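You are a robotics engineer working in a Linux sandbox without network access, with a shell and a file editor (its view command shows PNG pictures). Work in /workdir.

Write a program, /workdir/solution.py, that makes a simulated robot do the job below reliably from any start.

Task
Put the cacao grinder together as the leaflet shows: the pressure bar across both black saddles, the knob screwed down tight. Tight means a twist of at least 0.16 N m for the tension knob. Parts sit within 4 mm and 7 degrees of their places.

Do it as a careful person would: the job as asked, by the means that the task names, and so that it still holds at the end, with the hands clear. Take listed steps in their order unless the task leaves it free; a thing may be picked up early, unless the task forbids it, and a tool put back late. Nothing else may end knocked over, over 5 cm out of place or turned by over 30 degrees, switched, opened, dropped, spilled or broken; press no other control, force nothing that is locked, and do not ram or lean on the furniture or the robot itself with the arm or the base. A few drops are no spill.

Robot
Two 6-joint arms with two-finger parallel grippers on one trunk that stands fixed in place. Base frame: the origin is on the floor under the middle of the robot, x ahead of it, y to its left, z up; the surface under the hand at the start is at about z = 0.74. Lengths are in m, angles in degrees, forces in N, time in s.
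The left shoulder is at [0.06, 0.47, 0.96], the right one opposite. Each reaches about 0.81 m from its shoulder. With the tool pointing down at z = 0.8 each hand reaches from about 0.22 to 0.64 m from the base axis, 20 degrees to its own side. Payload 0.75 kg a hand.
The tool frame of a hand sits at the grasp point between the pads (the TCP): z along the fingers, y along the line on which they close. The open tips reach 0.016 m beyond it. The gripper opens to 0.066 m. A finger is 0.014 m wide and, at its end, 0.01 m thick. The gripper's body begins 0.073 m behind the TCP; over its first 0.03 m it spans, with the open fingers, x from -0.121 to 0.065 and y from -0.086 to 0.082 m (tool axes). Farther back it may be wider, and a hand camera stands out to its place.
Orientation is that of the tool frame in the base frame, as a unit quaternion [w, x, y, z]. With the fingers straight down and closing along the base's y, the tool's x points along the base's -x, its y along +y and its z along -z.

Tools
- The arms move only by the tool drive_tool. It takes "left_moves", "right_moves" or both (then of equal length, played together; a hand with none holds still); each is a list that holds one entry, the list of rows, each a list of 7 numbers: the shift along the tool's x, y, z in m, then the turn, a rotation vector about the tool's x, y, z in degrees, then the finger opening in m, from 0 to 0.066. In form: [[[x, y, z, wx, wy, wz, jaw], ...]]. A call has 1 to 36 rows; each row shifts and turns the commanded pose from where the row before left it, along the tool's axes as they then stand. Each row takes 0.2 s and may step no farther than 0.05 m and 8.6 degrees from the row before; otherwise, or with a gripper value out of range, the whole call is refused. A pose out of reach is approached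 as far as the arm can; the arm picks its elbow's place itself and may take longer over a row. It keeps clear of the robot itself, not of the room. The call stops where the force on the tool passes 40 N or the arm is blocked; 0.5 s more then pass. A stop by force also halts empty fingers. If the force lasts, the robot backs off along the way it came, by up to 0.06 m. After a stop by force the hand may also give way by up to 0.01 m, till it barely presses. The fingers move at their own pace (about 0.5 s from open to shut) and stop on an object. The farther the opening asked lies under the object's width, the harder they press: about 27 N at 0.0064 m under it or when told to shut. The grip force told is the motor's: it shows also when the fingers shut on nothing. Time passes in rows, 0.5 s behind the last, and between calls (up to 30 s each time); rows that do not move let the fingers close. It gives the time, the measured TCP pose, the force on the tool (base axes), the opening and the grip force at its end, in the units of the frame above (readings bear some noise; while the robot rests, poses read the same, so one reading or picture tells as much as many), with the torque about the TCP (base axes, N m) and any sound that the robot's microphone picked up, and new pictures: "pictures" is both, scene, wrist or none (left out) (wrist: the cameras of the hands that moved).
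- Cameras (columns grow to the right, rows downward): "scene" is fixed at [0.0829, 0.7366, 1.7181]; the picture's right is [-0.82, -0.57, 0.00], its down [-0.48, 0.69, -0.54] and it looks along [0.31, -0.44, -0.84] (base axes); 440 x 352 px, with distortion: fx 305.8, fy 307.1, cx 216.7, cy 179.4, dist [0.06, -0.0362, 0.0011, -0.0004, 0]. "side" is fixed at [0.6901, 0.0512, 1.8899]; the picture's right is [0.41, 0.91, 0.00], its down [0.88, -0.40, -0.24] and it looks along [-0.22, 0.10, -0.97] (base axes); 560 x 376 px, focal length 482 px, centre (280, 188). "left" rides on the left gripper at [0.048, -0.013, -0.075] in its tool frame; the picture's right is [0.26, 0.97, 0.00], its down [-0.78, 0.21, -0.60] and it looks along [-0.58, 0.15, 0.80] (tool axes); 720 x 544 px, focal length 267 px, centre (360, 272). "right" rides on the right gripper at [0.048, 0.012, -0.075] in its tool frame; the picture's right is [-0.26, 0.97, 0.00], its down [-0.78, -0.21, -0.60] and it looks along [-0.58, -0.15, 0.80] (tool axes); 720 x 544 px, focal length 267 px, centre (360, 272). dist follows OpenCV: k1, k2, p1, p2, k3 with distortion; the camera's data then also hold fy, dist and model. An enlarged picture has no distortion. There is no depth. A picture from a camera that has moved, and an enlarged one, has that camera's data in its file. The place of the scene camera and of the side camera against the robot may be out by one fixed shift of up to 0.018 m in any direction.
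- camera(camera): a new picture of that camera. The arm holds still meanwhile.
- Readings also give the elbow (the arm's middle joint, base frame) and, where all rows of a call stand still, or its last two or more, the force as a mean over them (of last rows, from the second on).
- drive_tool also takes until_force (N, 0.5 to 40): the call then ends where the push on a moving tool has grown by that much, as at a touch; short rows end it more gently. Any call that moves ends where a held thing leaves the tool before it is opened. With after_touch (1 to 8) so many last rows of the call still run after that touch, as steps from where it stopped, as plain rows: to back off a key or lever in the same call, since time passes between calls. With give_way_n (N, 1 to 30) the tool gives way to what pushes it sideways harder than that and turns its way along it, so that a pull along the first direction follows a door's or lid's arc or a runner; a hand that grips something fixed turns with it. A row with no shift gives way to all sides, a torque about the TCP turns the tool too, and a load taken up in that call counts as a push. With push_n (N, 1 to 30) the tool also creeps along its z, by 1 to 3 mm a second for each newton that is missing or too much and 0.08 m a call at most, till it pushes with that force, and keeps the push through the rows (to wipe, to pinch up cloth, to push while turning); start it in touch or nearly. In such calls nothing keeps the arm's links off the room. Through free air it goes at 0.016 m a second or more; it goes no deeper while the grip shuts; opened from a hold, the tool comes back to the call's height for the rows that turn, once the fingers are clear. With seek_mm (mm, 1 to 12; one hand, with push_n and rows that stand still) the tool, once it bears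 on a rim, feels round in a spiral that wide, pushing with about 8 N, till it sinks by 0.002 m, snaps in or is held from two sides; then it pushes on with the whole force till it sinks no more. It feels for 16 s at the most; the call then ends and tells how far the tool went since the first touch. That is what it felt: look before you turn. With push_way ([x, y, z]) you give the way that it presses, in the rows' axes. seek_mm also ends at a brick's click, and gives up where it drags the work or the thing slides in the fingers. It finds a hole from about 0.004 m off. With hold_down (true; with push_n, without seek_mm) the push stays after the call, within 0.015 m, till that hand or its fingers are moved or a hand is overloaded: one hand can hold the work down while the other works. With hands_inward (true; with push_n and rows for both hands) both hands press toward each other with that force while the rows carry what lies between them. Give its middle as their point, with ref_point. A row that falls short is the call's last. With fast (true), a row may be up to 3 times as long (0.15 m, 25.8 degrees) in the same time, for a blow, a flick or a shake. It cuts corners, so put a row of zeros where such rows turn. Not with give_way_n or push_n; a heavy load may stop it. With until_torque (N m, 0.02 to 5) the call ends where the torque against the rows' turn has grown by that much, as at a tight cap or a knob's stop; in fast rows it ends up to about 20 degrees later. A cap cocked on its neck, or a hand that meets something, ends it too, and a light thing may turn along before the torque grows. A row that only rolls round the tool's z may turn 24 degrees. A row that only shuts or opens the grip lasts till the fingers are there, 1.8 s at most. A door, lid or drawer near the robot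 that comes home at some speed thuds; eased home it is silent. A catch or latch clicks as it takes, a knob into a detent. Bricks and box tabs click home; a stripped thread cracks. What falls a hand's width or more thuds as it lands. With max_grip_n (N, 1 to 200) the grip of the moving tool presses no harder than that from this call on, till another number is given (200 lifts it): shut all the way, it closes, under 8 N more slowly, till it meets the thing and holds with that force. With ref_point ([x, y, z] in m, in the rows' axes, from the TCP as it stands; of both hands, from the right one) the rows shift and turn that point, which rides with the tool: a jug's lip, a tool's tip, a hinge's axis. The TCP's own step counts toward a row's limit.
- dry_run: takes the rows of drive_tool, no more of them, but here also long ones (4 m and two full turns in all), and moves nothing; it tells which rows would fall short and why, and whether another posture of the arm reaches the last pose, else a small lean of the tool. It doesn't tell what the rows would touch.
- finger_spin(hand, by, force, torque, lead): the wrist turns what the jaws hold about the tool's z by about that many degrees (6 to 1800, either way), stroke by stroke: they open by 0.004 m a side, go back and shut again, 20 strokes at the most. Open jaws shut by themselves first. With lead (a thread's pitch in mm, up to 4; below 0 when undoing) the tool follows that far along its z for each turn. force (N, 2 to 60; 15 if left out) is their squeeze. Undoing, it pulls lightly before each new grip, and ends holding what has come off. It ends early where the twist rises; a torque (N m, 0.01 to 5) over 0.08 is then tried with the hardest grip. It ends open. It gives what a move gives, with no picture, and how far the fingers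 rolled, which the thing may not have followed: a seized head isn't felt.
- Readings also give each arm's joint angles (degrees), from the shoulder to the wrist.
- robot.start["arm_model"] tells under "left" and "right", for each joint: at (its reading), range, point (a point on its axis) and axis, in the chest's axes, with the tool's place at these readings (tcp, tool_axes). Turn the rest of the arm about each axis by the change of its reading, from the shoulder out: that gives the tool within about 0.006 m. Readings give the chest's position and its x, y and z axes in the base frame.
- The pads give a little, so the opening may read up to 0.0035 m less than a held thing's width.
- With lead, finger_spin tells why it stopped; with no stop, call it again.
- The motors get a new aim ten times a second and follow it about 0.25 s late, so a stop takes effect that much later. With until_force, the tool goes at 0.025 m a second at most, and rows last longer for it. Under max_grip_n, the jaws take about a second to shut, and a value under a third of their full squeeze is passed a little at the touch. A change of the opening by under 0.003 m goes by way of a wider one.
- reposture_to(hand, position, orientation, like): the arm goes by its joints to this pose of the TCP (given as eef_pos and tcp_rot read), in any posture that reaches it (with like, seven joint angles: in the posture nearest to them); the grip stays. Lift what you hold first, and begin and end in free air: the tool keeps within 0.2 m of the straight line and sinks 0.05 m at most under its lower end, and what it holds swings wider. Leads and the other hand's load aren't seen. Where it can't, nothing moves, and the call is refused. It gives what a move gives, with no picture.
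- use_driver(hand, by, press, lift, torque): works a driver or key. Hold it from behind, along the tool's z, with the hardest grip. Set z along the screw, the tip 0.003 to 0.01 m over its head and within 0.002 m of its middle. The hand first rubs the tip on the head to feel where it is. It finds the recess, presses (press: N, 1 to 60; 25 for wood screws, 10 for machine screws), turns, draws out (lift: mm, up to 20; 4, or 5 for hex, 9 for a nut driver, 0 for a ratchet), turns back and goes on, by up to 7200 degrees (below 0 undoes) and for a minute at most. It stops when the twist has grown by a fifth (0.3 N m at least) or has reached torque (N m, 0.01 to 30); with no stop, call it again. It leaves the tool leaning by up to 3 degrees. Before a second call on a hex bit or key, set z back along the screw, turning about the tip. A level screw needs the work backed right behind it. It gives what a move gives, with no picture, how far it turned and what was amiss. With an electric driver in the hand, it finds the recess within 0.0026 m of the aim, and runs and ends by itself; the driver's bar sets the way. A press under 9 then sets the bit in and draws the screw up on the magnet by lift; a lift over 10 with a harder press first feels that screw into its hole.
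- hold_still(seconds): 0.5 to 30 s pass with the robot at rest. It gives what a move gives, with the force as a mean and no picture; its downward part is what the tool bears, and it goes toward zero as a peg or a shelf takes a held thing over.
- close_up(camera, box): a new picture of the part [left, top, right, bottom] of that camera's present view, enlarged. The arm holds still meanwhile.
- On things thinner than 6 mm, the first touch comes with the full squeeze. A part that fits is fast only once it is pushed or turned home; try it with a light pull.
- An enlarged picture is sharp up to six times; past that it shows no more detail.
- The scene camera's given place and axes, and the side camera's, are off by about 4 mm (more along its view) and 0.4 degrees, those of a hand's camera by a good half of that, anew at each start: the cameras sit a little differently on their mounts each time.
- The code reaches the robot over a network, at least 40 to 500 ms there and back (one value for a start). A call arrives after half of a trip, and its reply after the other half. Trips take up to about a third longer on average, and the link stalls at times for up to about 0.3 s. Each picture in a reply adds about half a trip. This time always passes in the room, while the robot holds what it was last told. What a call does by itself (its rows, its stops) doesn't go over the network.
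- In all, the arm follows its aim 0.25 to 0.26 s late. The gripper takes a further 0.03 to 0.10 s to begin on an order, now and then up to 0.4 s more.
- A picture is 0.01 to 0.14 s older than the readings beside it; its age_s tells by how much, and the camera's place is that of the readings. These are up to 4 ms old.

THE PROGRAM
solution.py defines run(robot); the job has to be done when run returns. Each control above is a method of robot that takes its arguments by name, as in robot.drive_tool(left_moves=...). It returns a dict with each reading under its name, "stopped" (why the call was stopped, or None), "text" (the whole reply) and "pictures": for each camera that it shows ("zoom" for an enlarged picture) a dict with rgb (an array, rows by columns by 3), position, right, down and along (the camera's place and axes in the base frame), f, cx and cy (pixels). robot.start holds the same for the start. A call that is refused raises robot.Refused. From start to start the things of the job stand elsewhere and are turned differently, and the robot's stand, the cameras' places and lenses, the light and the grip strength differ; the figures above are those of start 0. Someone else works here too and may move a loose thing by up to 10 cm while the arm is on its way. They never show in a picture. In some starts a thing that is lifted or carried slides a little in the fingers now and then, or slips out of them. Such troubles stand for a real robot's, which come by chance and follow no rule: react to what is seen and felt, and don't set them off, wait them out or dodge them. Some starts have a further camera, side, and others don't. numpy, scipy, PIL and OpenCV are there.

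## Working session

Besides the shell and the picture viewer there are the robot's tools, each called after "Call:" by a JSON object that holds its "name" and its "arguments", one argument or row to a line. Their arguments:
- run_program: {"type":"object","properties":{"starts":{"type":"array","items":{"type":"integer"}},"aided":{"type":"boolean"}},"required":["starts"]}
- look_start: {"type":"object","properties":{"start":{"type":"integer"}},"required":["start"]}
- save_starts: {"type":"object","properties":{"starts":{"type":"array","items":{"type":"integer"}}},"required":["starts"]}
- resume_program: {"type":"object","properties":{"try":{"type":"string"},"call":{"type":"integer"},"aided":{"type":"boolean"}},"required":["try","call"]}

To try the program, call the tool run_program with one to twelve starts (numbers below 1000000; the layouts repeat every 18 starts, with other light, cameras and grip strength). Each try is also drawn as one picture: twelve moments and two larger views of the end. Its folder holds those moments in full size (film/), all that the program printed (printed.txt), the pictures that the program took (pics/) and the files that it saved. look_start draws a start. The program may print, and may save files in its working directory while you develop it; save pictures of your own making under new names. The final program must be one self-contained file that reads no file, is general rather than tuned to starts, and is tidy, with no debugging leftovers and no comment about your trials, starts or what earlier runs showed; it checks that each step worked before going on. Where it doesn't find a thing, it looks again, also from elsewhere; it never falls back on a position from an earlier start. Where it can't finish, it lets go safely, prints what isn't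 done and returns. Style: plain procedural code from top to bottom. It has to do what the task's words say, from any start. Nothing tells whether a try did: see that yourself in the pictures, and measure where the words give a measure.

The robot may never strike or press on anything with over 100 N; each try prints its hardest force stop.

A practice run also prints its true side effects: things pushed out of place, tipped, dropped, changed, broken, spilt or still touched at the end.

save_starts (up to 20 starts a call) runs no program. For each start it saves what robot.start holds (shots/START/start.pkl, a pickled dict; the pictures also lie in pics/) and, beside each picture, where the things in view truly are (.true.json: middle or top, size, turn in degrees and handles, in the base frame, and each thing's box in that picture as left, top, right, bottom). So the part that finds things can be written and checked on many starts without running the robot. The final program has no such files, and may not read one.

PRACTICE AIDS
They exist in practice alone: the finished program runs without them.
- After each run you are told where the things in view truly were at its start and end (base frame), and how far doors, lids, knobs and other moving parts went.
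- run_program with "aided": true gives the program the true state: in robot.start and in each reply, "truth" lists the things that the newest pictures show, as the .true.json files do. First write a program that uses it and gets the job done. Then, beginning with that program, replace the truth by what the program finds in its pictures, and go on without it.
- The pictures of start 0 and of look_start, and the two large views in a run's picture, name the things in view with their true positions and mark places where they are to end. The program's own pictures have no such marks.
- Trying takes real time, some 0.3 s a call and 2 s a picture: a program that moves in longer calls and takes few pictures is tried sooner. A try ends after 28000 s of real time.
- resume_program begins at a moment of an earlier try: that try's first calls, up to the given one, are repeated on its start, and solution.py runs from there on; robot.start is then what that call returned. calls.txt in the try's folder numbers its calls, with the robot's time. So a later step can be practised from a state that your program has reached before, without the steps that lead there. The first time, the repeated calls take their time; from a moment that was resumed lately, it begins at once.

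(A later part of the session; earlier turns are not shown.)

```bash
cd /workdir && for f in runs/03[4-9]_start*/log.txt runs/04*_start*/log.txt; do grep -n -E "TROUBLE.*slipped" $f | while IFS=: read n rest; do echo "== $(dirname $f | xargs basename) $rest"; head -$n $f | awk '/PLAN /{buf=""} {buf=buf"\n"$0} END{print buf}' | grep -E "PLAN|pick|left the tool|over |travel .* False|lower" | cut -c1-150 | head -7; done; done 2>/dev/null | head -90
```

```text
== 035_start4 [106 218] TROUBLE drum slipped  [592, 494, 790, 0, 112.0]
[89 155] PLAN drum left 2.5 final tilt -30 -30 w 32 from [591. 488. 790.] to [512. 229. 868.] cpu 212
[97 201]  pick None
[98 206] STOPPED drive_tool stopped in row 18 (left hand): the held thing left the tool; the commanded pose is now the measured one
[99 207]  over slipped
== 036_start1 [314 637] TROUBLE runner slipped  [525, 368, 780, 17, 2.0]
[288 587] PLAN runner left 4.0 final tilt 10 7 w 52 from [540. 368. 780.] to [523. 112. 867.] cpu 281
[298 612] STOPPED drive_tool stopped in row 8 (left hand): the held thing left the tool; the commanded pose is now the measured one
[299 613]  pick slipped
== 037_start3 [170 356] TROUBLE drum slipped seated [435, 151, 864, 0, -80.0]
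[139 278] PLAN drum left 2.2 final tilt -30 -30 w 32 from [491. 387. 790.] to [440. 145. 869.] cpu 214
[147 319]  pick None
[150 328]  over None
[164 348]   lower [-1.9 -2.9 53.1 -0.9  0.  -0. ] F [1.7, 3.1, 9.7]
== 038_start25 [347 758] TROUBLE runner slipped  [473, 24, 780, 20, -91.0]
[322 714] PLAN runner left 5.6 final tilt -9 -15 w 52 from [415.  26. 780.] to [616. 249. 874.] cpu 464
[332 736] STOPPED drive_tool stopped in row 9 (left hand): the held thing left the tool; the commanded pose is now the measured one
[333 737]  pick slipped
== 038_start26 [169 377] TROUBLE cradle slipped  [543, 108, 783, 0, -93.0]
[144 333] PLAN cradle left 0.9 final tilt 22 23 w 46 from [547. 106. 784.] to [519. 322. 875.] cpu 153
[155 358] STOPPED drive_tool stopped in row 10 (left hand): the held thing left the tool; the commanded pose is now the measured one
[156 360]  pick slipped
== 039_start31 [292 483] TROUBLE runner slipped  [389, 646, 779, 72, 71.0]
[259 434] PLAN runner left 0.5 final tilt -10 -7 w 52 from [399. 668. 780.] to [425. 325. 867.] cpu 177
[268 453]  pick None
[269 455] STOPPED drive_tool stopped in row 8 (left hand): the held thing left the tool; the commanded pose is now the measured one
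[270 456]   travel left False [ 26.9 247.1 -29.6] [ 6.3 -1.8 88.5] q [-13.  12. 105.  -3.  60.  -8.]
[270 456]  over slipped
== 039_start34 [540 936] TROUBLE scraper slipped  [375, -99, 759, 85, 180.0]
[512 882] PLAN scraper left 3.0 final tilt -41 45 w 42 from [ 382. -105.  759.] to [586. 281. 881.] cpu 272
[524 909] STOPPED drive_tool stopped in row 11 (left hand): the held thing left the tool; the commanded pose is now the measured one
[525 910]  pick slipped
== 047_start83 [331 475] TROUBLE runner slipped  [320, 197, 780, 4, 74.0]
[294 420] PLAN runner left 0.5 final tilt -10 -7 w 52 from [347. 485. 780.] to [475. 140. 867.] cpu 157
[308 442]  pick None
[309 445] STOPPED drive_tool stopped in row 9 (left hand): the held thing left the tool; the commanded pose is now the measured one
[310 446]   travel left False [  1.4 223.5 -13.3] [-2.7  2.7 66. ] q [ 12.  13. 100.   8.  61. -14.]
[310 446]  over slipped
== 047_start83 [466 668] TROUBLE runner slipped  [657, 425, 766, 6, 175.0]
[412 594] PLAN runner left 4.8 final tilt 0 -15 w 52 from [573. 278. 780.] to [475.  39. 874.] cpu 184
[427 620]  pick slipped
== 047_start84 [600 936] TROUBLE bar slipped  [350, 41, 759, 0, -85.0]
[570 888] PLAN bar left 2.1 final tilt 0 0 w 22 from [357.  38. 759.] to [519. 305. 913.] cpu 181
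[582 910] STOPPED drive_tool stopped in row 8 (left hand): the held thing left the tool; the commanded pose is now the measured one
[583 911]  pick slipped
```

```bash
cd /workdir && cat src/p0_head.py src/p1_shape.py src/p2_parts.py; sed -n 1,94p src/p3_fit.py
```

```text
"""Puts the cacao grinder together, steering by the hand cameras and shape models of the parts."""
import functools
import itertools

import cv2
import numpy as np
from scipy.spatial import ConvexHull
from scipy.spatial.transform import Rotation

cv2.setNumThreads(1)
MM = 0.001
UP = np.array([0.0, 0.0, 1.0])
inv = np.linalg.inv
norm = np.linalg.norm


# ---------------------------------------------------------------- poses

def rot(x=0.0, y=0.0, z=0.0):
    """Rotation matrix of a rotation vector in degrees."""
    return cv2.Rodrigues(np.radians([x, y, z]))[0]


def rotvec(R):
    return Rotation.from_matrix(R[:3, :3]).as_rotvec(degrees=True)


def frame(R=None, p=(0, 0, 0)):
    T = np.eye(4)
    if R is not None:
        T[:3, :3] = R
    T[:3, 3] = p
    return T


def shift(x=0.0, y=0.0, z=0.0):
    return frame(p=(x, y, z))


def turn(x=0.0, y=0.0, z=0.0):
    return frame(rot(x, y, z))


def carry(T, points):
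    return np.asarray(points) @ T[:3, :3].T + T[:3, 3]


def unit(v):
    return v / np.maximum(norm(v, axis=-1, keepdims=True), 1e-12)


def gap(A, B):
    """Distance and angle between two poses."""
    return norm(A[:3, 3] - B[:3, 3]), norm(rotvec(A[:3, :3].T @ B[:3, :3]))


def swing(a, b):
    """The shortest rotation that takes direction a to direction b."""
    axis = np.cross(a, b)
    if norm(axis) < 1e-9 and np.dot(a, b) < 0:
        axis = np.cross(a, [0.3, 0.5, 0.8])
    return rot(*unit(axis) * np.degrees(np.arctan2(norm(np.cross(a, b)), np.dot(a, b))))


# ---------------------------------------------------------------- shape models (lengths given in mm)
# An edge sample is a row: point, tangent, the normals of its two faces, bevel radius, smooth flag, length.

def edge_samples(a, b, n1, n2, bevel=0.0, smooth=False, spacing=1.5 * MM):
    a, b = np.asarray(a, float), np.asarray(b, float)
    length = norm(b - a)
    count = max(1, round((length - 2 * bevel) / spacing))
    along = bevel + (np.arange(count) + 0.5) / count * (length - 2 * bevel)
    rest = np.r_[unit(b - a), n1, n2, bevel, smooth, length / count]
    return np.hstack([a + np.outer(along, unit(b - a)), np.tile(rest, (count, 1))])


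def hull(corners, bevel=0.0, smooth=False):
    """A convex solid through these corners; a smooth one shows only its outline."""
    corners = np.array(corners, float) * MM
    shape = ConvexHull(corners)
    planes, edges = shape.equations, []
    for i, others in enumerate(shape.neighbors):
        for j in others:
            if j > i and planes[i, :3] @ planes[j, :3] < (0.999999 if smooth else 0.99):
                a, b = corners[np.intersect1d(shape.simplices[i], shape.simplices[j])]
                edges.append(edge_samples(a, b, planes[i, :3], planes[j, :3], bevel * MM, smooth))
    planes = planes[np.unique(planes.round(7) + 0.0, axis=0, return_index=True)[1]]
    return {"planes": planes, "radius": None, "hole": None, "edges": np.vstack(edges), "corners": corners}


def block(xs, ys, zs, bevel=0.0):
    return hull(list(itertools.product(xs, ys, zs)), bevel)


def circle_edges(radius, z, facing, outward=1, bevel=0.0):
    """The rim where a flat face that looks along facing * z meets a round wall."""
    count = int(np.clip(2 * np.pi * radius / 1.0, 36, 240))
    angle = np.arange(count) * 2 * np.pi / count
    radial = np.stack([np.cos(angle), np.sin(angle), 0 * angle], 1)
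    rest = np.tile([0, 0, facing, bevel * MM, 0, 2 * np.pi * radius * MM / count], (count, 1))
    return np.hstack([(radial * radius + UP * z) * MM, np.cross(UP, radial), outward * radial, rest])


def rod(radius, z0, z1, bevel=0.0):
    """A round solid along z."""
    radial = [np.array([np.cos(a), np.sin(a), 0]) for a in np.radians(np.arange(0, 360, 6))]
    half = rot(z=3)
    edges = [circle_edges(radius, z0, -1, bevel=bevel), circle_edges(radius, z1, 1, bevel=bevel)]
    edges += [edge_samples((r * radius + UP * (z0 + bevel)) * MM, (r * radius + UP * (z1 - bevel)) * MM,
                           half @ r, half.T @ r, smooth=True) for r in radial]
    corners = np.array([r * radius + UP * z for r in radial[::3] for z in (z0, z1)]) * MM
    return {"planes": np.array([[0, 0, -1, z0 * MM], [0, 0, 1, -z1 * MM]]), "radius": radius * MM,
            "hole": None, "edges": np.vstack(edges), "corners": corners}


def star(radius, wave, lobes, z0, z1, bevel):
    """A well rounded solid along z with a wavy outline."""
    angle = np.radians(np.arange(0, 360, 3))
    ring = (radius + wave * np.cos(lobes * angle))[:, None] * np.stack([np.cos(angle), np.sin(angle), 0 * angle], 1)
    sides = np.roll(ring, -1, 0) - ring
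    outward = unit(np.cross(sides, UP))
    edges = []
    for i, point in enumerate(ring):
        edges.append(edge_samples((point + UP * (z0 + bevel)) * MM, (point + UP * (z1 - bevel)) * MM,
                                  outward[i - 1], outward[i], smooth=True))
        for z, facing in ((z0, -UP), (z1, UP)):
            edges.append([np.r_[(point + sides[i] / 2 + UP * z) * MM, unit(sides[i]), outward[i], facing,
                                bevel * MM, 1, norm(sides[i]) * MM]])
    corners = np.vstack([ring[::4] + UP * z0, ring[::4] + UP * z1]) * MM
    return {**rod(radius - wave, z0, z1), "edges": np.vstack(edges), "corners": corners}


def pierced(solid, hole, *mouths):
    """The solid with a hole along z. The hole, and its chamfered mouth, are given as the solids that fill them."""
    rims = np.vstack([filler["edges"] for filler in (hole, *mouths)])
    rims = rims[np.abs(rims[:, 5]) < 0.5]
    rims[:, [6, 7, 9, 10]] *= -1
    walls = hole["planes"][np.abs(hole["planes"][:, 2]) < 0.5]
    return {**solid, "hole": {"planes": walls, "radius": hole["radius"]}, "edges": np.vstack([solid["edges"], rims])}


def depth_inside(solid, points):
    """How deep the points lie in the solid; negative outside."""
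    depth = np.full(len(points), np.inf)
    if len(solid["planes"]):
        depth = -(points @ solid["planes"][:, :3].T + solid["planes"][:, 3]).max(1)
    if solid["radius"]:
        depth = np.minimum(depth, solid["radius"] - np.hypot(points[:, 0], points[:, 1]))
    if solid.get("hole"):
        depth = np.minimum(depth, -depth_inside(solid["hole"], points))
    return depth


def model(*solids, creases=()):
    """Joins solids, dropping the edges that lie buried or in a seam; creases are further edges to look for."""
    edges = list(creases)
    for solid in solids:
        own = solid["edges"]
        keep = np.ones(len(own), bool)
        for other in solids:
            if other is not solid:
                for n1, n2 in ((own[:, 6:9], own[:, 9:12]), (own[:, 9:12], own[:, 6:9])):
                    keep &= depth_inside(other, own[:, :3] + 0.2 * MM * n1 - 0.1 * MM * n2) < 0
        edges.append(own[keep])
    corners = np.vstack([solid["corners"] for solid in solids])
    corners = corners[ConvexHull(corners).vertices]
    middle = (corners.min(0) + corners.max(0)) / 2
    return {"solids": solids, "edges": np.vstack(edges), "corners": corners, "middle": middle,
            "reach": norm(corners - middle, axis=1).max()}


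def ray_span(solid, eye, rays):
    """Where the rays eye + t * ray enter and leave a convex solid."""
    enter, leave = np.full(len(rays), -np.inf), np.full(len(rays), np.inf)
    if len(solid["planes"]):
        slope = solid["planes"][:, :3] @ rays.T + 1e-15
        t = -(solid["planes"][:, :3] @ eye + solid["planes"][:, 3])[:, None] / slope
        enter, leave = np.where(slope < 0, t, -np.inf).max(0), np.where(slope > 0, t, np.inf).min(0)
    if solid["radius"]:
        a, b = (rays[:, :2] ** 2).sum(1) + 1e-15, rays[:, :2] @ eye[:2]
        root = b * b - a * (eye[:2] @ eye[:2] - solid["radius"] ** 2)
        half = np.sqrt(np.maximum(root, 0))
        enter = np.maximum(enter, np.where(root > 0, (-b - half) / a, np.inf))
        leave = np.minimum(leave, (-b + half) / a)
    return enter, leave


def first_hit(shape, T, eye, rays):
    """The t at which each ray eye + t * ray first meets the placed shape; infinite if it misses."""
    eye, rays = carry(inv(T), eye), rays @ T[:3, :3]
    hit = np.full(len(rays), np.inf)
    offset = shape["middle"] - eye
    near = np.flatnonzero(offset @ offset - (unit(rays) @ offset) ** 2 < shape["reach"] ** 2)
    for solid in shape["solids"] if len(near) else ():
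        enter, leave = ray_span(solid, eye, rays[near])
        if solid["hole"]:
            hole_in, hole_out = ray_span(solid["hole"], eye, rays[near])
            enter = np.where((hole_in <= enter) & (hole_out > enter), hole_out, enter)
        hit[near] = np.minimum(hit[near], np.where((enter < leave) & (leave > 0), enter, np.inf))
    return hit


# ---------------------------------------------------------------- the parts and the hand
# In the grinder's frame x runs along the runners' axles, the front looks along -y and z = 0 is its foot.

def square(half, z0, z1, bevel=0.0):
    return block((-half, half), (-half, half), (z0, z1), bevel)


def base_shape():
    angle = np.radians(np.arange(0, 360, 9))
    outline = np.stack([np.cos(angle), np.sin(angle)], 1)
    outline /= norm(outline, 3.7, axis=1, keepdims=True)
    body = hull([(*point * half, z) for half, z in ((99.9, 4.7), (98.3, 45), (96.8, 60.2), (89, 67.5))
                 for point in outline], smooth=True)
    return model(body, rod(72, 67.5, 72), *SHAFT["solids"])


def cradle_shape():
    solids = [pierced(block((-22.75, 22.75), (-12.9, 12.9), (40.6, 59), 0.35), square(7.46, 40.6, 59))]
    for s in (1, -1):
        solids.append(pierced(block((-7.9, 7.9), (s * 12.9, s * 86), (47, 58.9), 0.35),
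                              block((-2.95, 2.95), (s * 43.86, s * 81.55), (47, 58.9))))
        for xs in ((s * 23.6, s * 32.45), (s * 68.9, s * 77.6)):
            foot = ((33.94, 0), (33.94, 8.75), (16.97, 15.8))
            prong = ((4.54, 15.8), (16.97, 15.8), (11.95, 41), (6.38, 41), (4.54, 37.8))
            solids.append(hull([(x, k * y, z) for x in xs for k in (1, -1) for y, z in foot], 0.35))
            solids += [hull([(x, k * y, z) for x in xs for y, z in prong], 0.35) for k in (1, -1)]
        solids += [block((s * 32.45, s * 68.9), (k * 28.4, k * 33.94), (0, 8.4), 0.35) for k in (1, -1)]
    return model(*solids)


def finger(side, opening, grown=0.0):
    """The two solids of a finger in the tool frame, the opening in mm."""
    layers = (((-1.6, 8.4), (0, 1.8), 16.4 + grown), ((-19.9, 18.4), (5.2, 25.4), -34.6), ((-26, 30), (6, 29), -47),
              ((-28, 30), (7, 29), -57), ((-23, 21), (8, 29), -73))
    return [hull([(x + i * grown, side * (opening / 2 + y + j * grown), z) for xs, ys, z in part
                  for i, x in zip((-1, 1), xs) for j, y in zip((-1, 1), ys)]) for part in (layers[:2], layers[1:])]


SHAFT = model(rod(8.8, 72, 122.8), square(5.9, 122.8, 164.5), square(4.4, 164.5, 166.5), rod(3.85, 166.5, 206.3),
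              rod(2.95, 206.3, 208))
SHAPES = {
    "base": base_shape(),
    "drum": model(pierced(rod(95, 0, 71.6), rod(93.3, 0, 71.6)), pierced(rod(93.3, 0, 13.2), rod(9.3, 0, 13.2)),
                  pierced(rod(15.75, 13.2, 48.8), rod(9.3, 13.2, 48.8)), pierced(rod(15.15, 48.8, 50), rod(9.3, 48.8, 50))),
    "ring": model(pierced(rod(16, 0, 8), rod(9, 1, 7), rod(9.9, 0, 8))),
    "cradle": cradle_shape(),
    "runner": model(rod(26, -16.3, 16.3, 2), rod(4, -26.5, 26.5, 0.8)),
    "saddle": model(block((-26.6, 26.6), (-7.9, 7.9), (26.5, 38), 0.8),
                    *[block((s * 18.65, s * 26.65), (-4, 4), (0, 26.5), 0.6) for s in (1, -1)]),
    "scraper": model(block((-21, 21), (-6.8, 6.8), (62.1, 78), 1.2), block((-18.2, 18.2), (-2, 2), (0, 62.1), 0.5)),
    "bar": model(pierced(hull([(x, k * y, z) for x in (-68, 68) for k in (1, -1) for y, z in ((10.25, 0), (11, 0.75), (11, 9.25), (10.25, 10))]),
                         square(6.3, 1.3, 8.7), square(7.6, 0, 10))),
    "seat": model(pierced(rod(13, 0, 8), rod(4.4, 0.8, 7.2), rod(5.2, 0, 8))),
    "spring": model(pierced(rod(9.2, 0, 20, 1), rod(6.8, 0, 20))),
    "knob": model(star(17.8, 1.75, 5, 12.5, 25, 1.7), rod(9.9, 0, 12.5)),
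    "board": model(block((-420, 420), (-180, 180), (-14, 0), 1.5)),
    "holder": model(block((-25, 25), (-38.5, 38.5), (0, 40))),
    "rest": model(block((-70, 70), (-24, 24), (0, 9))),
}
HAND_BODY = [block((-30, 20), (-84, 82), (-103, -74)), block((40, 64), (-24, 24), (-92, -68)),
             block((-41, -30), (-30, 30), (-103, -85)), block((-119, -78), (-23, 23), (-130, -95)),
             block((-78, -30), (-18, 18), (-125, -103)), block((-42, 28), (-30, 30), (-230, -103))]


# ---------------------------------------------------------------- fitting shapes to pictures
# A view holds a picture and its camera's pose. A scene is a list of (shape, pose).

def make_view(picture, pose=None):
    if pose is None:
        pose = frame(np.stack([picture["right"], picture["down"], picture["along"]], 1), picture["position"])
        pose[:3, :3] = Rotation.from_matrix(pose[:3, :3]).as_matrix()
    return {"rgb": picture["rgb"], "pose": pose, "f": picture["f"], "blurred": {},
            "centre": np.array([picture["cx"], picture["cy"]]) - 0.5}


def project(view, points):
    local = carry(inv(view["pose"]), points)
    return local[..., :2] / np.maximum(local[..., 2:], 1e-3) * view["f"] + view["centre"]


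def pixel_rays(view, pixels):
    flat = (np.asarray(pixels, float) - view["centre"]) / view["f"]
    return np.concatenate([flat, np.ones(flat.shape[:-1] + (1,))], -1) @ view["pose"][:3, :3].T


def in_picture(view, pixels, margin=3):
    height, width = view["rgb"].shape[:2]
    return ((pixels >= margin) & (pixels < [width - margin, height - margin])).all(-1)


def blurred(view, sigma):
    """The logarithm of the picture, so that an edge counts the same in light and shade."""
    if sigma not in view["blurred"]:
        view["blurred"][sigma] = cv2.GaussianBlur(np.log(view["rgb"].astype(np.float32) + 14), (0, 0), sigma)
    return view["blurred"][sigma]


def sample(image, pixels):
    pixels = pixels.astype(np.float32)
    return cv2.remap(image, pixels[..., 0], pixels[..., 1], cv2.INTER_LINEAR, borderMode=cv2.BORDER_REPLICATE)


def in_the_way(scene, eye, points):
    """The placed shapes that come near enough to the lines of sight to hide some of the points."""
    if not len(scene) or not len(points):
        return []
    target = (points.min(0) + points.max(0)) / 2 - eye
    middles = np.array([T[:3, :3] @ shape["middle"] + T[:3, 3] for shape, T in scene]) - eye
    along = np.clip(middles @ target / (target @ target), 0, 1)
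    room = norm(middles - along[:, None] * target, axis=1) - norm(np.ptp(points, axis=0)) / 2
    return [(shape, T) for (shape, T), free in zip(scene, room) if free < shape["reach"]]


def seen_edges(view, scene, blockers=(), most=400):
    """The scene's edge samples that the view shows: points, tangents, outward ways, and which are outlines."""
    eye, rows = view["pose"][:3, 3], []
    for shape, T in scene:
        edges = shape["edges"]
        sight = unit(carry(inv(T), eye) - edges[:, :3])
        front1, front2 = (sight * edges[:, 6:9]).sum(1) > 0, (sight * edges[:, 9:12]).sum(1) > 0
        keep = (front1 != front2) | (front1 & front2 & (edges[:, 13] == 0))
        keep &= in_picture(view, project(view, carry(T, edges[:, :3])), 5)
        edges, sight, outline = edges[keep], sight[keep], (front1 != front2)[keep]
        n1, n2, bevel = edges[:, 6:9], edges[:, 9:12], edges[:, 12:13]
        across = np.cross(edges[:, 3:6], sight)
        weight = norm(across, axis=1) * edges[:, 14]
        across = unit(across) * np.sign((across * (n1 + n2)).sum(1))[:, None]
        outward = np.where(outline[:, None], across, unit(n1 + n2))
        points = edges[:, :3] + bevel * (outward - (n1 + n2) / (1 + (n1 * n2).sum(1))[:, None])
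        rows.append(np.column_stack([carry(T, points), edges[:, 3:6] @ T[:3, :3].T, outward @ T[:3, :3].T, outline,
                                     weight / norm(carry(T, points) - eye, axis=1) * shape.get("weight", 1),
                                     carry(T, edges[:, :3] + 0.3 * MM * unit(n1 + n2))]))
    rows = np.vstack(rows)
    for limit, things in ((3 * most, list(scene) + list(blockers)), (most, ())):
        if len(rows) > limit:
            total = np.cumsum(rows[:, 10])
            rows = rows[np.unique(np.searchsorted(total, (np.arange(limit) + 0.5) / limit * total[-1]))]
            rows[:, 10] = 1
        for shape, T in in_the_way(things, eye, rows[:, 11:]):
            rows = rows[first_hit(shape, T, eye, rows[:, 11:] - eye) > 1]
    return rows[:, :3], rows[:, 3:6], rows[:, 6:9], rows[:, 9] > 0


def image_normals(view, points, tangents):
    pixels = project(view, points)
    along = unit(project(view, points + 1e-4 * tangents) - pixels)
    return pixels, np.stack([-along[:, 1], along[:, 0]], 1)


def find_edges(view, pixels, normals, reach):
    """The three clearest edges within reach pixels of each point along its normal: offsets and strengths.

    An edge counts only if one of its sides is smooth, which rules out the speckles of stone."""
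    stride = 1 if reach < 12 else 2 if reach < 30 else 4
    image = blurred(view, 0.8 * stride)
    steps = np.arange(-int(reach / stride) - 9, int(reach / stride) + 10) * stride
```

```bash
cd /workdir && cat src/p4_arm.py src/p5_calib.py; cat dev/build.py
```

```text
# ---------------------------------------------------------------- the arms
# An arm's "errors" are what its readings don't tell: six joint offsets, six gives under gravity, and the shift and
# turn of its foot and of its camera's mount. "eye" is the camera's nominal pose in the tool frame.

SHOULDER = np.array([0.06, 0.47, 0.96])
UPPER_ARM, FOREARM, HAND = np.array([0.05958, 0.0, 0.30005]), 0.3, 0.19977
LOWEST = np.array([-170, -100, 20, -170, 10, -172])
HIGHEST = np.array([170, 69, 172, 170, 119, 172])
FRICTION, FRICTION_GROWTH = np.array([0.25, 0.7, 0.45, 0.25, 0.28, 0.36]), np.array([0, 0.06, 0, 0, 0, 0])
SAG, SCATTER = np.array([0, 0.18, 0.1, 0.5, 0.3, 0]), np.array([0.04, 0.1, 0.12, 0.1, 0.12, 0.1])
LOAD_SAG, SHOULDER_LIFT = np.array([0, 0.16, 0.14, 0.5, 0.25, 0.3]), 10.4
MASS_CENTRES = np.array([(0.02, 0, 0.2, 1), (0.1, 0, 0, 1), (0.25, 0, 0, 1), (0.045, 0, 0, 1), (-0.012, 0, -0.11, 1),
                         (0, 0, 0.02, 1)])
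DOWN = np.diag([-1.0, 1.0, -1.0])
OPEN = 0.066
USUAL_ERRORS = np.r_[np.zeros(6), 0, -0.01, 0.1, 0.3, 0, -0.2, np.zeros(12)]
ERROR_SPREADS = np.r_[1, 1, 1, 3, 2, 2, 0.01, 0.06, 0.1, 0.3, 0.3, 0.3, [5 * MM] * 3, 0.007, 0.007, 0.001,
                      [0.4 * MM] * 3, [0.006] * 3]


def chain(side, q):
    """The frames of the six joints, each turning about its own z, y, y, x, y, x; the tool's frame comes last."""
    steps = (frame(rot(z=-side * q[0]), SHOULDER * [1, side, 1]), turn(y=q[1]), frame(rot(y=q[2] - 90), UPPER_ARM),
             turn(x=-side * q[3]), frame(rot(y=q[4]), (FOREARM, 0, 0)), turn(x=-side * q[5]),
             frame(rot(y=90), (HAND, 0, 0)))
    return list(itertools.accumulate(steps, np.matmul))


def joint_axes(side, frames):
    return np.array([T[:3, k] * (1 if k == 1 else -side) for T, k in zip(frames, (2, 1, 1, 0, 1, 0))])


def jacobian(side, q, point):
    """How the point (m) and the tool's turn (degrees) change with each degree of each joint."""
    frames = chain(side, q)[:6]
    axes = joint_axes(side, frames)
    return np.hstack([np.radians(np.cross(axes, point - np.array(frames)[:, :3, 3])), axes]).T


def gravity_torque(arm, q):
    frames = np.array(chain(arm["side"], q))
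    links, masses = np.array([1, 2, 3, 4, 6, 6]), np.array([0.8, 0.32, 0.41, 0.12, 0.62, arm["load"]])
    centres = np.einsum("mij,mj->mi", frames[links, :3], MASS_CENTRES)
    levers = centres[:, None] - frames[:6, :3, 3]
    axes = joint_axes(arm["side"], frames)
    return -9.81 * masses @ ((axes[:, 0] * levers[..., 1] - axes[:, 1] * levers[..., 0]) * (np.arange(6) <= links[:, None]))


def foot(arm):
    return nudge(arm["errors"][12:18], SHOULDER * [1, arm["side"], 1])


def tool_pose(arm, q=None, torque=None):
    """Where the tool truly is at these readings."""
    q = arm["q"] if q is None else q
    torque = gravity_torque(arm, q) if torque is None else torque
    return foot(arm) @ chain(arm["side"], q + arm["errors"][:6] + arm["errors"][6:12] * torque)[-1]


def camera_mount(arm):
    return arm["eye"] @ nudge(arm["errors"][18:], np.zeros(3))


def solve(side, poses):
    """The true joint angles, elbow up, for each tool pose; not a number where it is out of reach."""
    R = poses[..., :3, :3]
    x, y, z = np.moveaxis(poses[..., :3, 3] - HAND * R[..., 2] - SHOULDER * [1, side, 1], -1, 0)
    heading, out, upper = np.arctan2(y, x), np.hypot(x, y), norm(UPPER_ARM)
    cosine = (upper ** 2 + out ** 2 + z ** 2 - FOREARM ** 2) / (2 * upper * np.hypot(out, z))
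    rise = np.arctan2(z, out) + np.arccos(np.where(np.abs(cosine) < 1, cosine, np.nan))
    dip = -np.arctan2(z - upper * np.sin(rise), out - upper * np.cos(rise))
    along = np.stack([np.cos(heading) * np.cos(dip), np.sin(heading) * np.cos(dip), -np.sin(dip)], -1)
    across = np.stack([-np.sin(heading), np.cos(heading), 0 * heading], -1)
    M = np.stack([along, across, np.cross(along, across)], -2) @ R
    shoulder = np.arctan2(UPPER_ARM[2], UPPER_ARM[0]) - rise
    return np.degrees(np.stack([-side * heading, shoulder, dip + np.pi / 2 - shoulder,
                                -side * np.arctan2(M[..., 1, 2], -M[..., 2, 2]), np.arccos(M[..., 0, 2].clip(-1, 1)),
                                -side * np.arctan2(M[..., 0, 1], -M[..., 0, 0])], -1))


def within_limits(q):
    bracket_at_forearm = (np.abs(q[..., 5]) > 120) & (q[..., 4] > 104)
    return ((q > LOWEST) & (q < HIGHEST)).all(-1) & ~bracket_at_forearm


def rough_joints(arm, poses):
    """The readings for each tool pose, leaving out the give."""
    return solve(arm["side"], inv(foot(arm)) @ poses) - arm["errors"][:6]


def joints_for(arm, T):
    """The readings at which the tool truly is at T, or None."""
    q = rough_joints(arm, T)
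    return None if np.isnan(q).any() else q - arm["errors"][6:12] * gravity_torque(arm, q)


def read_pose(arm, reply):
    w, x, y, z = reply[arm["hand"] + "_tcp_rot"]
    return frame(Rotation.from_quat([x, y, z, w]).as_matrix(), reply[arm["hand"] + "_eef_pos"])


def take_readings(arm, reply):
    """Keeps the reply, and its joint angles made finer by its reading of the tool's pose."""
    q, read = np.delete(np.array(reply[arm["hand"] + "_joint angles"], float), 2), read_pose(arm, reply)
    reckoned = chain(arm["side"], q)[-1]
    miss = np.r_[read[:3, 3] - reckoned[:3, 3], rotvec(read @ inv(reckoned))]
    weight = np.repeat([1 / (0.1 * MM), 1 / 0.04], 3)
    slopes = np.vstack([jacobian(arm["side"], q, read[:3, 3]) * weight[:, None], np.eye(6) / 0.035])
    arm["reply"], arm["opening"] = reply, reply[arm["hand"] + "_gripper_width"]
    arm["q"] = q + np.linalg.lstsq(slopes, np.r_[miss * weight, np.zeros(6)], rcond=None)[0]


def make_arm(robot, hand):
    arm = {"robot": robot, "hand": hand, "side": 1 if hand == "left" else -1, "errors": USUAL_ERRORS, "load": 0.0,
           "jaw": OPEN, "held": None, "way": np.zeros(6), "habit": np.zeros((3, 6)),
           "lens": make_view(robot.start["pictures"][hand])}
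    take_readings(arm, robot.start)
    arm["aim"], arm["command"] = arm["q"], chain(arm["side"], arm["q"])[-1]
    arm["eye"] = inv(arm["command"]) @ arm["lens"]["pose"]
    return arm


def send(arm, aims, pace=1.0, rest=0, **options):
    """Runs the motors' aim through these joint angles. Tells whether it got through without a stop."""
    poses, last = [], arm["aim"]
    for aim in aims:
        count = 1
        while True:
            steps = [chain(arm["side"], q)[-1] for q in np.linspace(last, aim, count + 1)]
            longest = max(max(np.array(gap(a, b)) / [0.045, 8.0]) for a, b in zip(steps, steps[1:])) / pace
            if longest <= 1:
                break
            count = max(count + 1, int(count * longest))
        poses, last = poses + steps[1:], aim
    poses += [poses[-1] if poses else arm["command"]] * max(rest, not poses)
    moves = [inv(a) @ b for a, b in zip([arm["command"]] + poses, poses)]
    rows = [[float(x) for x in (*move[:3, 3], *rotvec(move), arm["jaw"])] for move in moves]
    arm["aim"], arm["command"] = last, poses[-1]
    for first in range(0, len(rows), 36):
        take_readings(arm, arm["robot"].drive_tool(**{arm["hand"] + "_moves": [rows[first:first + 36]]}, **options))
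        if arm["reply"]["stopped"]:
            sync(arm, arm["q"])
            return False
    return True


def order(arm, aim):
    """Gives the motors their aim by an absolute order, after which the robot's commanded pose is known exactly."""
    T = chain(arm["side"], aim)[-1]
    x, y, z, w = Rotation.from_matrix(T[:3, :3]).as_quat().tolist()
    try:
        take_readings(arm, arm["robot"].reposture_to(hand=arm["hand"], position=T[:3, 3].tolist(), orientation=[w, x, y, z],
                                                     like=np.insert(aim, 2, 0).tolist()))
        arm["aim"], arm["command"] = aim, T
    except arm["robot"].Refused:
        pass


def sync(arm, q):
    """Goes to these joint angles from a commanded pose that isn't known, as after a stop."""
    arm["aim"], arm["command"], arm["way"] = arm["q"], chain(arm["side"], arm["q"])[-1], np.zeros(6)
    order(arm, q + lead(arm, q, 0))


def lead(arm, q, way):
    """How far the motors' aim must lie from q for each joint to get there, moving this way (0: at rest)."""
    torque = gravity_torque(arm, q)
    sag = SAG * torque + (LOAD_SAG * (torque - gravity_torque({**arm, "load": 0.0}, q)) if arm["load"] > 0.05 else 0)
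    habit = arm["habit"][1] + np.where(way > 0, way * arm["habit"][2], -way * arm["habit"][0])
    return way * (FRICTION + FRICTION_GROWTH * np.abs(torque)) - sag + habit


def overloaded(arm, q):
    """Whether the shoulder can only hold or lower the arm here, but not raise it."""
    return gravity_torque(arm, q)[1] > SHOULDER_LIFT


def learn(arm, before):
    """Improves the lead by how far from their aim the joints have come to rest, or have stayed stuck."""
    surprise = np.clip(arm["aim"] - arm["q"] - lead(arm, arm["q"], arm["way"]), -0.6, 0.6)
    surprise *= ((arm["q"] - before) * arm["way"] > 0.2) | (surprise * arm["way"] > 0)
    arm["habit"] = arm["habit"] + surprise * np.array([0.45 * (arm["way"] < 0), [0.15] * 6, 0.45 * (arm["way"] > 0)])


def follow(arm, path, pace=1.0, rest=0, free=True, **options):
    """Moves the joints through these readings, leading each by its friction."""
    aims, before, last = [], arm["q"], arm["q"]
    for q in path:
        arm["way"] = np.where(np.abs(q - last) > 0.05, np.sign(q - last), 0)
        aims.append(q + lead(arm, q, arm["way"]))
        before, last = last, q
    through = send(arm, aims, pace, rest, **options)
    if through and free:
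        learn(arm, before)
    return through


def offset(arm, T, point):
    """The shift of this point of the tool, and the turn, that would take the tool to T."""
    now = tool_pose(arm)
    return np.r_[carry(T, point) - carry(now, point), rotvec(T @ inv(now))]


def correct(arm, miss, point, tolerance):
    """Makes up for the miss in one go, with the joints that do it most surely; the others stay stuck in their friction."""
    slopes = jacobian(arm["side"], arm["q"], carry(tool_pose(arm), point)) / tolerance[:, None]
    best, heavy = (np.inf, np.zeros(6)), overloaded(arm, arm["q"])
    for used in itertools.product((0, 1), repeat=6):
        step = np.linalg.solve((slopes * used).T @ (slopes * used) + np.eye(6), (slopes * used).T @ (miss / tolerance))
        turning_back = np.sign(step) != arm["way"]
        scatter = used * SCATTER * (1 + 0.7 * turning_back)
        cost = norm(miss / tolerance - slopes @ step) ** 2 + norm(slopes * scatter) ** 2
        if any(used) and not (heavy and step[1] < 0) and cost < best[0]:
            best = cost, step
    step = best[1]
    way = np.sign(step.round(6))
    fresh = arm["q"] + step + lead(arm, arm["q"], way * 0.9)
    aim = np.where((way == arm["way"]) & (way != 0), arm["aim"] + step, fresh)
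    arm["way"] = way
    return send(arm, np.linspace(arm["aim"], aim, 3)[1:])


def push(arm):
    """How hard the hand pushes down; the joints' friction alone accounts for up to about 8 N."""
    return arm["reply"][arm["hand"] + "_wrist_force"][2] + 9.81 * arm["load"]


def settle(arm, T, point, within=0.5 * MM, height=1.5 * MM, tries=6, yaw=0.7):
    """Corrects by the readings until this point of the tool is where T puts it, or bears on something.

    Gives the distance left."""
    tolerance = np.array([within, within, height, 1.0, 1.0, yaw]) * 0.5
    for _ in range(tries):
        miss = offset(arm, T, point)
        if norm(miss / tolerance) < 2.2 or miss[2] < 0 and push(arm) > 16 or not correct(arm, miss, point, tolerance):
            break
    return norm(offset(arm, T, point)[:2])


# ---------------------------------------------------------------- looking, and calibrating the arms by what they see
# A thing is a dict with its name, shape and pose. A sighting is a thing's pose in a view's camera frame.

TABLE, BOARD_TOP = 0.740, 0.754


@functools.cache
def fingers(opening, grown):
    return model(*finger(1, opening, grown), *finger(-1, opening, grown))


def place_view(view):
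    """Sets the pose of a hand camera's view from its arm's calibration."""
    view["tool"] = tool_pose(view["arm"], view["q"], view["torque"])
    view["pose"] = view["tool"] @ camera_mount(view["arm"])
    view["blockers"] = [(fingers(round(view["opening"] / MM), 1.0), view["tool"])]
    return view


def hand_view(arm, picture):
    return place_view({**make_view(picture), "arm": arm, "q": arm["q"], "opening": arm["opening"],
                       "torque": gravity_torque(arm, arm["q"])})


def find_fingers(arm, views):
    """Corrects the camera's place in the hand by where the dark fingers stand in these pictures of one zoom."""
    shape = fingers(round(views[0]["opening"] / MM, 1), 0.0)
    tips = {**shape, "edges": shape["edges"][shape["edges"][:, 2] > -0.03]}
    bright = {**views[0], "rgb": np.sort([view["rgb"] for view in views], axis=0)[-2], "pose": arm["eye"],
              "blockers": [], "blurred": {}}
    start = slide_search(bright, [(tips, np.eye(4))], 6 * MM)[0][1]
    motion, share, _ = fit([bright], [(tips, np.eye(4))], spread(4, 0.1), 3 * MM, start=start, pivot=np.zeros(3))
    if share > 0.5:
        arm["eye"] = shift(*-motion[:3, 3]) @ arm["eye"]


def middle(thing):
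    return carry(thing["pose"], thing["shape"]["middle"])


def placed(things):
    return [(thing["shape"], thing["pose"]) for thing in things]


def both_axes(R):
    return np.kron(np.eye(2), R[:3, :3])


def leverage(T, point):
    """How a small step of the frame T, along its own axes, shifts and turns a point that rides with it."""
    slopes = both_axes(T)
    slopes[:3, 3:] = np.cross(T[:3, :3].T, point - T[:3, 3]).T
    return slopes


def sighting(view, thing, others, reach):
    """Finds the thing in the view, up to reach (m) from where it is expected; None if it doesn't show well."""
    scene, blockers = placed([thing]), placed(other for other in others if other is not thing)
    if len(seen_edges(view, scene, blockers + view["blockers"], 100)[0]) < 40:
        return None
    prior, starts = spread(2 * reach / MM, 0.6 + 0.08 * reach / MM), [np.eye(4)]
    if reach > 8 * MM:
        turns = [nudge(np.r_[0, 0, 0, 0, 0, angle], middle(thing)) for angle in np.array([-1.5, 0, 1.5]) * reach]
        starts = [slide @ T for T in turns
                  for _, slide in slide_search(view, [(thing["shape"], T @ thing["pose"])], reach, blockers)]
    motion, share, info = max((fit([view], scene, prior, min(reach, 12 * MM), blockers, start, most=250)
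                               for start in starts), key=lambda result: result[1], default=(None, 0, None))
    if share < 0.45:
        return None
    axes = both_axes(view["pose"])
    blur = inv(info - prior + spread(300, 60)) + inv(spread(0.25, 0.08))
    return {"view": view, "thing": thing, "seen": inv(view["pose"]) @ motion @ thing["pose"], "share": share,
            "weight": np.linalg.cholesky(axes.T @ inv(blur) @ axes).T}


def calibrate(arms, things, sightings):
    """Adjusts the arms' errors and the poses of the things, which stand upright on the board, to fit the sightings."""
    cuts = np.cumsum([0] + [24] * len(arms) + [6] * len(things))
    columns = {id(owner): np.arange(a, b) for owner, a, b in zip(arms + things, cuts, cuts[1:])}
    radians = np.repeat([1, np.pi / 180], 3)[:, None]
    for softness in (30, 30, 15, 8, 5, 3, 3, 3):
        info, pull = np.zeros((cuts[-1], cuts[-1])), np.zeros(cuts[-1])
        for arm in arms:
            own = columns[id(arm)]
            info[own, own] = ERROR_SPREADS ** -2
            pull[own] = info[own, own] * (USUAL_ERRORS - arm["errors"])
        for thing in things:
            own, T = columns[id(thing)], thing["pose"]
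            info[own, own] = np.diag(spread((300, 300, 0.5), (0.1, 0.1, 30)))
            pull[own] = info[own, own] * np.r_[0, 0, BOARD_TOP - T[2, 3], np.cross(T[:3, 2], UP)]
        for seen in sightings:
            view, thing = place_view(seen["view"]), seen["thing"]
            arm, T = view["arm"], view["pose"] @ seen["seen"]
            centre = carry(T, thing["shape"]["middle"])
            joints = jacobian(arm["side"], view["q"] + arm["errors"][:6], centre) * radians
            stand, mount = leverage(frame(p=SHOULDER * [1, arm["side"], 1]), centre), leverage(view["pose"], centre)
            slopes = np.zeros((6, cuts[-1]))
            slopes[:, columns[id(arm)]] = np.hstack([joints, joints * view["torque"], stand, mount])
            slopes[:, columns[id(thing)]] = -np.eye(6)
            weight = seen["weight"] @ both_axes(view["pose"]).T
            miss = weight @ np.r_[middle(thing) - centre, np.radians(rotvec(thing["pose"] @ inv(T)))]
            seen["miss"] = norm(miss)
            trust = 1 / (1 + (seen["miss"] / softness) ** 2)
            info += trust * (weight @ slopes).T @ weight @ slopes
            pull += trust * (weight @ slopes).T @ miss
        step = np.linalg.solve(info, pull)
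        for arm in arms:
            arm["errors"] = arm["errors"] + step[columns[id(arm)]]
        for thing in things:
            thing["pose"] = nudge(step[columns[id(thing)]], middle(thing)) @ thing["pose"]
    return inv(info)
"""build.py [dev]: writes /workdir/solution.py from src (with the logging harness appended for dev)."""
import sys,glob
s=''.join(open(f).read() for f in sorted(glob.glob('/workdir/src/p*.py')))
if sys.argv[1:]==['dev']:
    h=open('/workdir/dev/harness.py').read(); i,j=h.index('def restore('),h.index('def tilt(')
    s+='\n\n'+h[:i]+h[j:]+'''
real_run=run
def run(robot):
    real_run(Proxy(robot))
    import resource; log('END cpu',round(time.process_time()),'rss',resource.getrusage(0).ru_maxrss//1024)
'''
open('/workdir/solution.py','w').write(s); compile(s,'solution.py','exec'); print(len(s.split('\n')),'lines')
```

```bash
cd /workdir && cat dev/g1.py; free -m; python -m pyflakes --version; for f in runs/04[67]_start*/log.txt; do grep -B4 "tight True" $f | grep -oE "T \[[^]]*\]|tight True.*" | sed -E 's/T \[.*, (.*)\]/\1/' | tr '\n' ' ' | cut -c1-200; echo; done
```

```text
from common import *
def tilt(T): return round(np.degrees(np.arccos(min(1,-T[2,2]))))*(1 if T[2,0]>0 else -1)
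def show(p): return f"{p['arm']['hand'][0]}{p['cost']:.0f} {tilt(p['from']@p['grip'])}/{tilt(p['to']@p['grip'])}"
def lay(p,b):
    x=p['thing']; x['pose']=shift(z=-p['drop'])@p['to']
    if not p['final']:
        sh=x['shape']; N=ConvexHull(sh['corners']).equations[:,:3]@x['pose'][:3,:3].T
        if x['name'] in('seat','ring','spring'): N=np.array([x['pose'][:3,2],-x['pose'][:3,2]])
        x['pose']=resting(sh,swing(N[N[:,2].argmin()],-UP)@x['pose'][:3,:3],middle(x),BOARD_TOP)
for s in map(int,sys.argv[1:]):
    arms,things=layout(s) if s<100 else cp(f'036_start{s-100}'); t0=time.time(); L=[]; b=named(things,'board')[0]; base=named(things,'base')[0]
    r=plan_pull(arms,things)
    if r[2] is not None:
        later,hit,tool=r; L.append(f"PULL {((named(later,'base')[0]['pose']-base['pose'])[:2,3]*1000).round()} {tilt(tool)} q{rough_joints(arms[0],tool).round()}")
        for x in hit:
            p=plan_move(arms,things,x,foreseen(later,x['name'])); L.append('CLEAR '+x['name']+' '+show(p)); lay(p,b)
        base['pose']=named(later,'base')[0]['pose']
    t1=time.time()-t0
    for k in range(5):
        p=plan_fetch(arms,things)
        if not p: break
        L.append('FETCH '+p['thing']['name']+' '+show(p)); lay(p,b)
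    t2=time.time()-t0
    for name in STEPS:
        for k in range(5):
            p=min((plan_move(arms,things,x) for x in loose(things,name)),key=lambda p:p['cost'])
            x=p['thing']
            if not np.isfinite(p['cost']): L.append(f'{name} FAIL@{(middle(x)*1000).round()}'); x['pose']=seats(name,things)[0][0]; break
            if p['cost']>4 or k: L.append(f"{name[:3] if k==0 else '>'} {show(p)}")
            lay(p,b)
            if p['final']: break
        x['seated']=True
    print(s,f'{t1:.0f}/{t2:.0f}/{time.time()-t0:.0f}s',' '.join(L),flush=True)
               total        used        free      shared  buff/cache   available
Mem:            3984         265        3804          13          77        3719
Swap:              0           0           0
0.31 0.35 0.39 0.36 tight True [-0.02, 0.05, 0.04, 0.04] 

0.38 0.34 0.48 0.84 tight True [0.02, 0.04, 0.09, 0.07, 0.06] 

0.39 0.32 0.37 0.38 tight True [-0.05, 0.06, 0.04, 0.07, 0.09, 0.27] 

-0.09 0.35 0.52 0.55 tight True [0.0, 0.04, 0.08, 0.08, 0.06] 

0.33 0.34 0.47 0.64 tight True [0.01, 0.09, 0.05, 0.04, 0.03] 

0.34 0.31 0.64 0.74 tight True [0.0, 0.08, 0.08, 0.08, 0.07] 

0.37 0.35 0.65 0.81 tight True [-0.11, 0.04, 0.05, 0.04, 0.04, 0.06] 

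0.27 0.35 0.57 0.66 tight True [-0.03, 0.14, 0.18, 0.18, 0.16, 0.2, 0.19, 0.2, 0.17, 0.13, 0.19, 0.14, 0.17, 0.15] 

0.38 0.33 0.36 0.45 tight True [-0.14, 0.06, 0.04, 0.04, 0.05] 

0.39 0.34 0.43 0.58 tight True [-0.06, 0.06, 0.06, 0.07, 0.08] 
python3.13: No module named pyflakes
```

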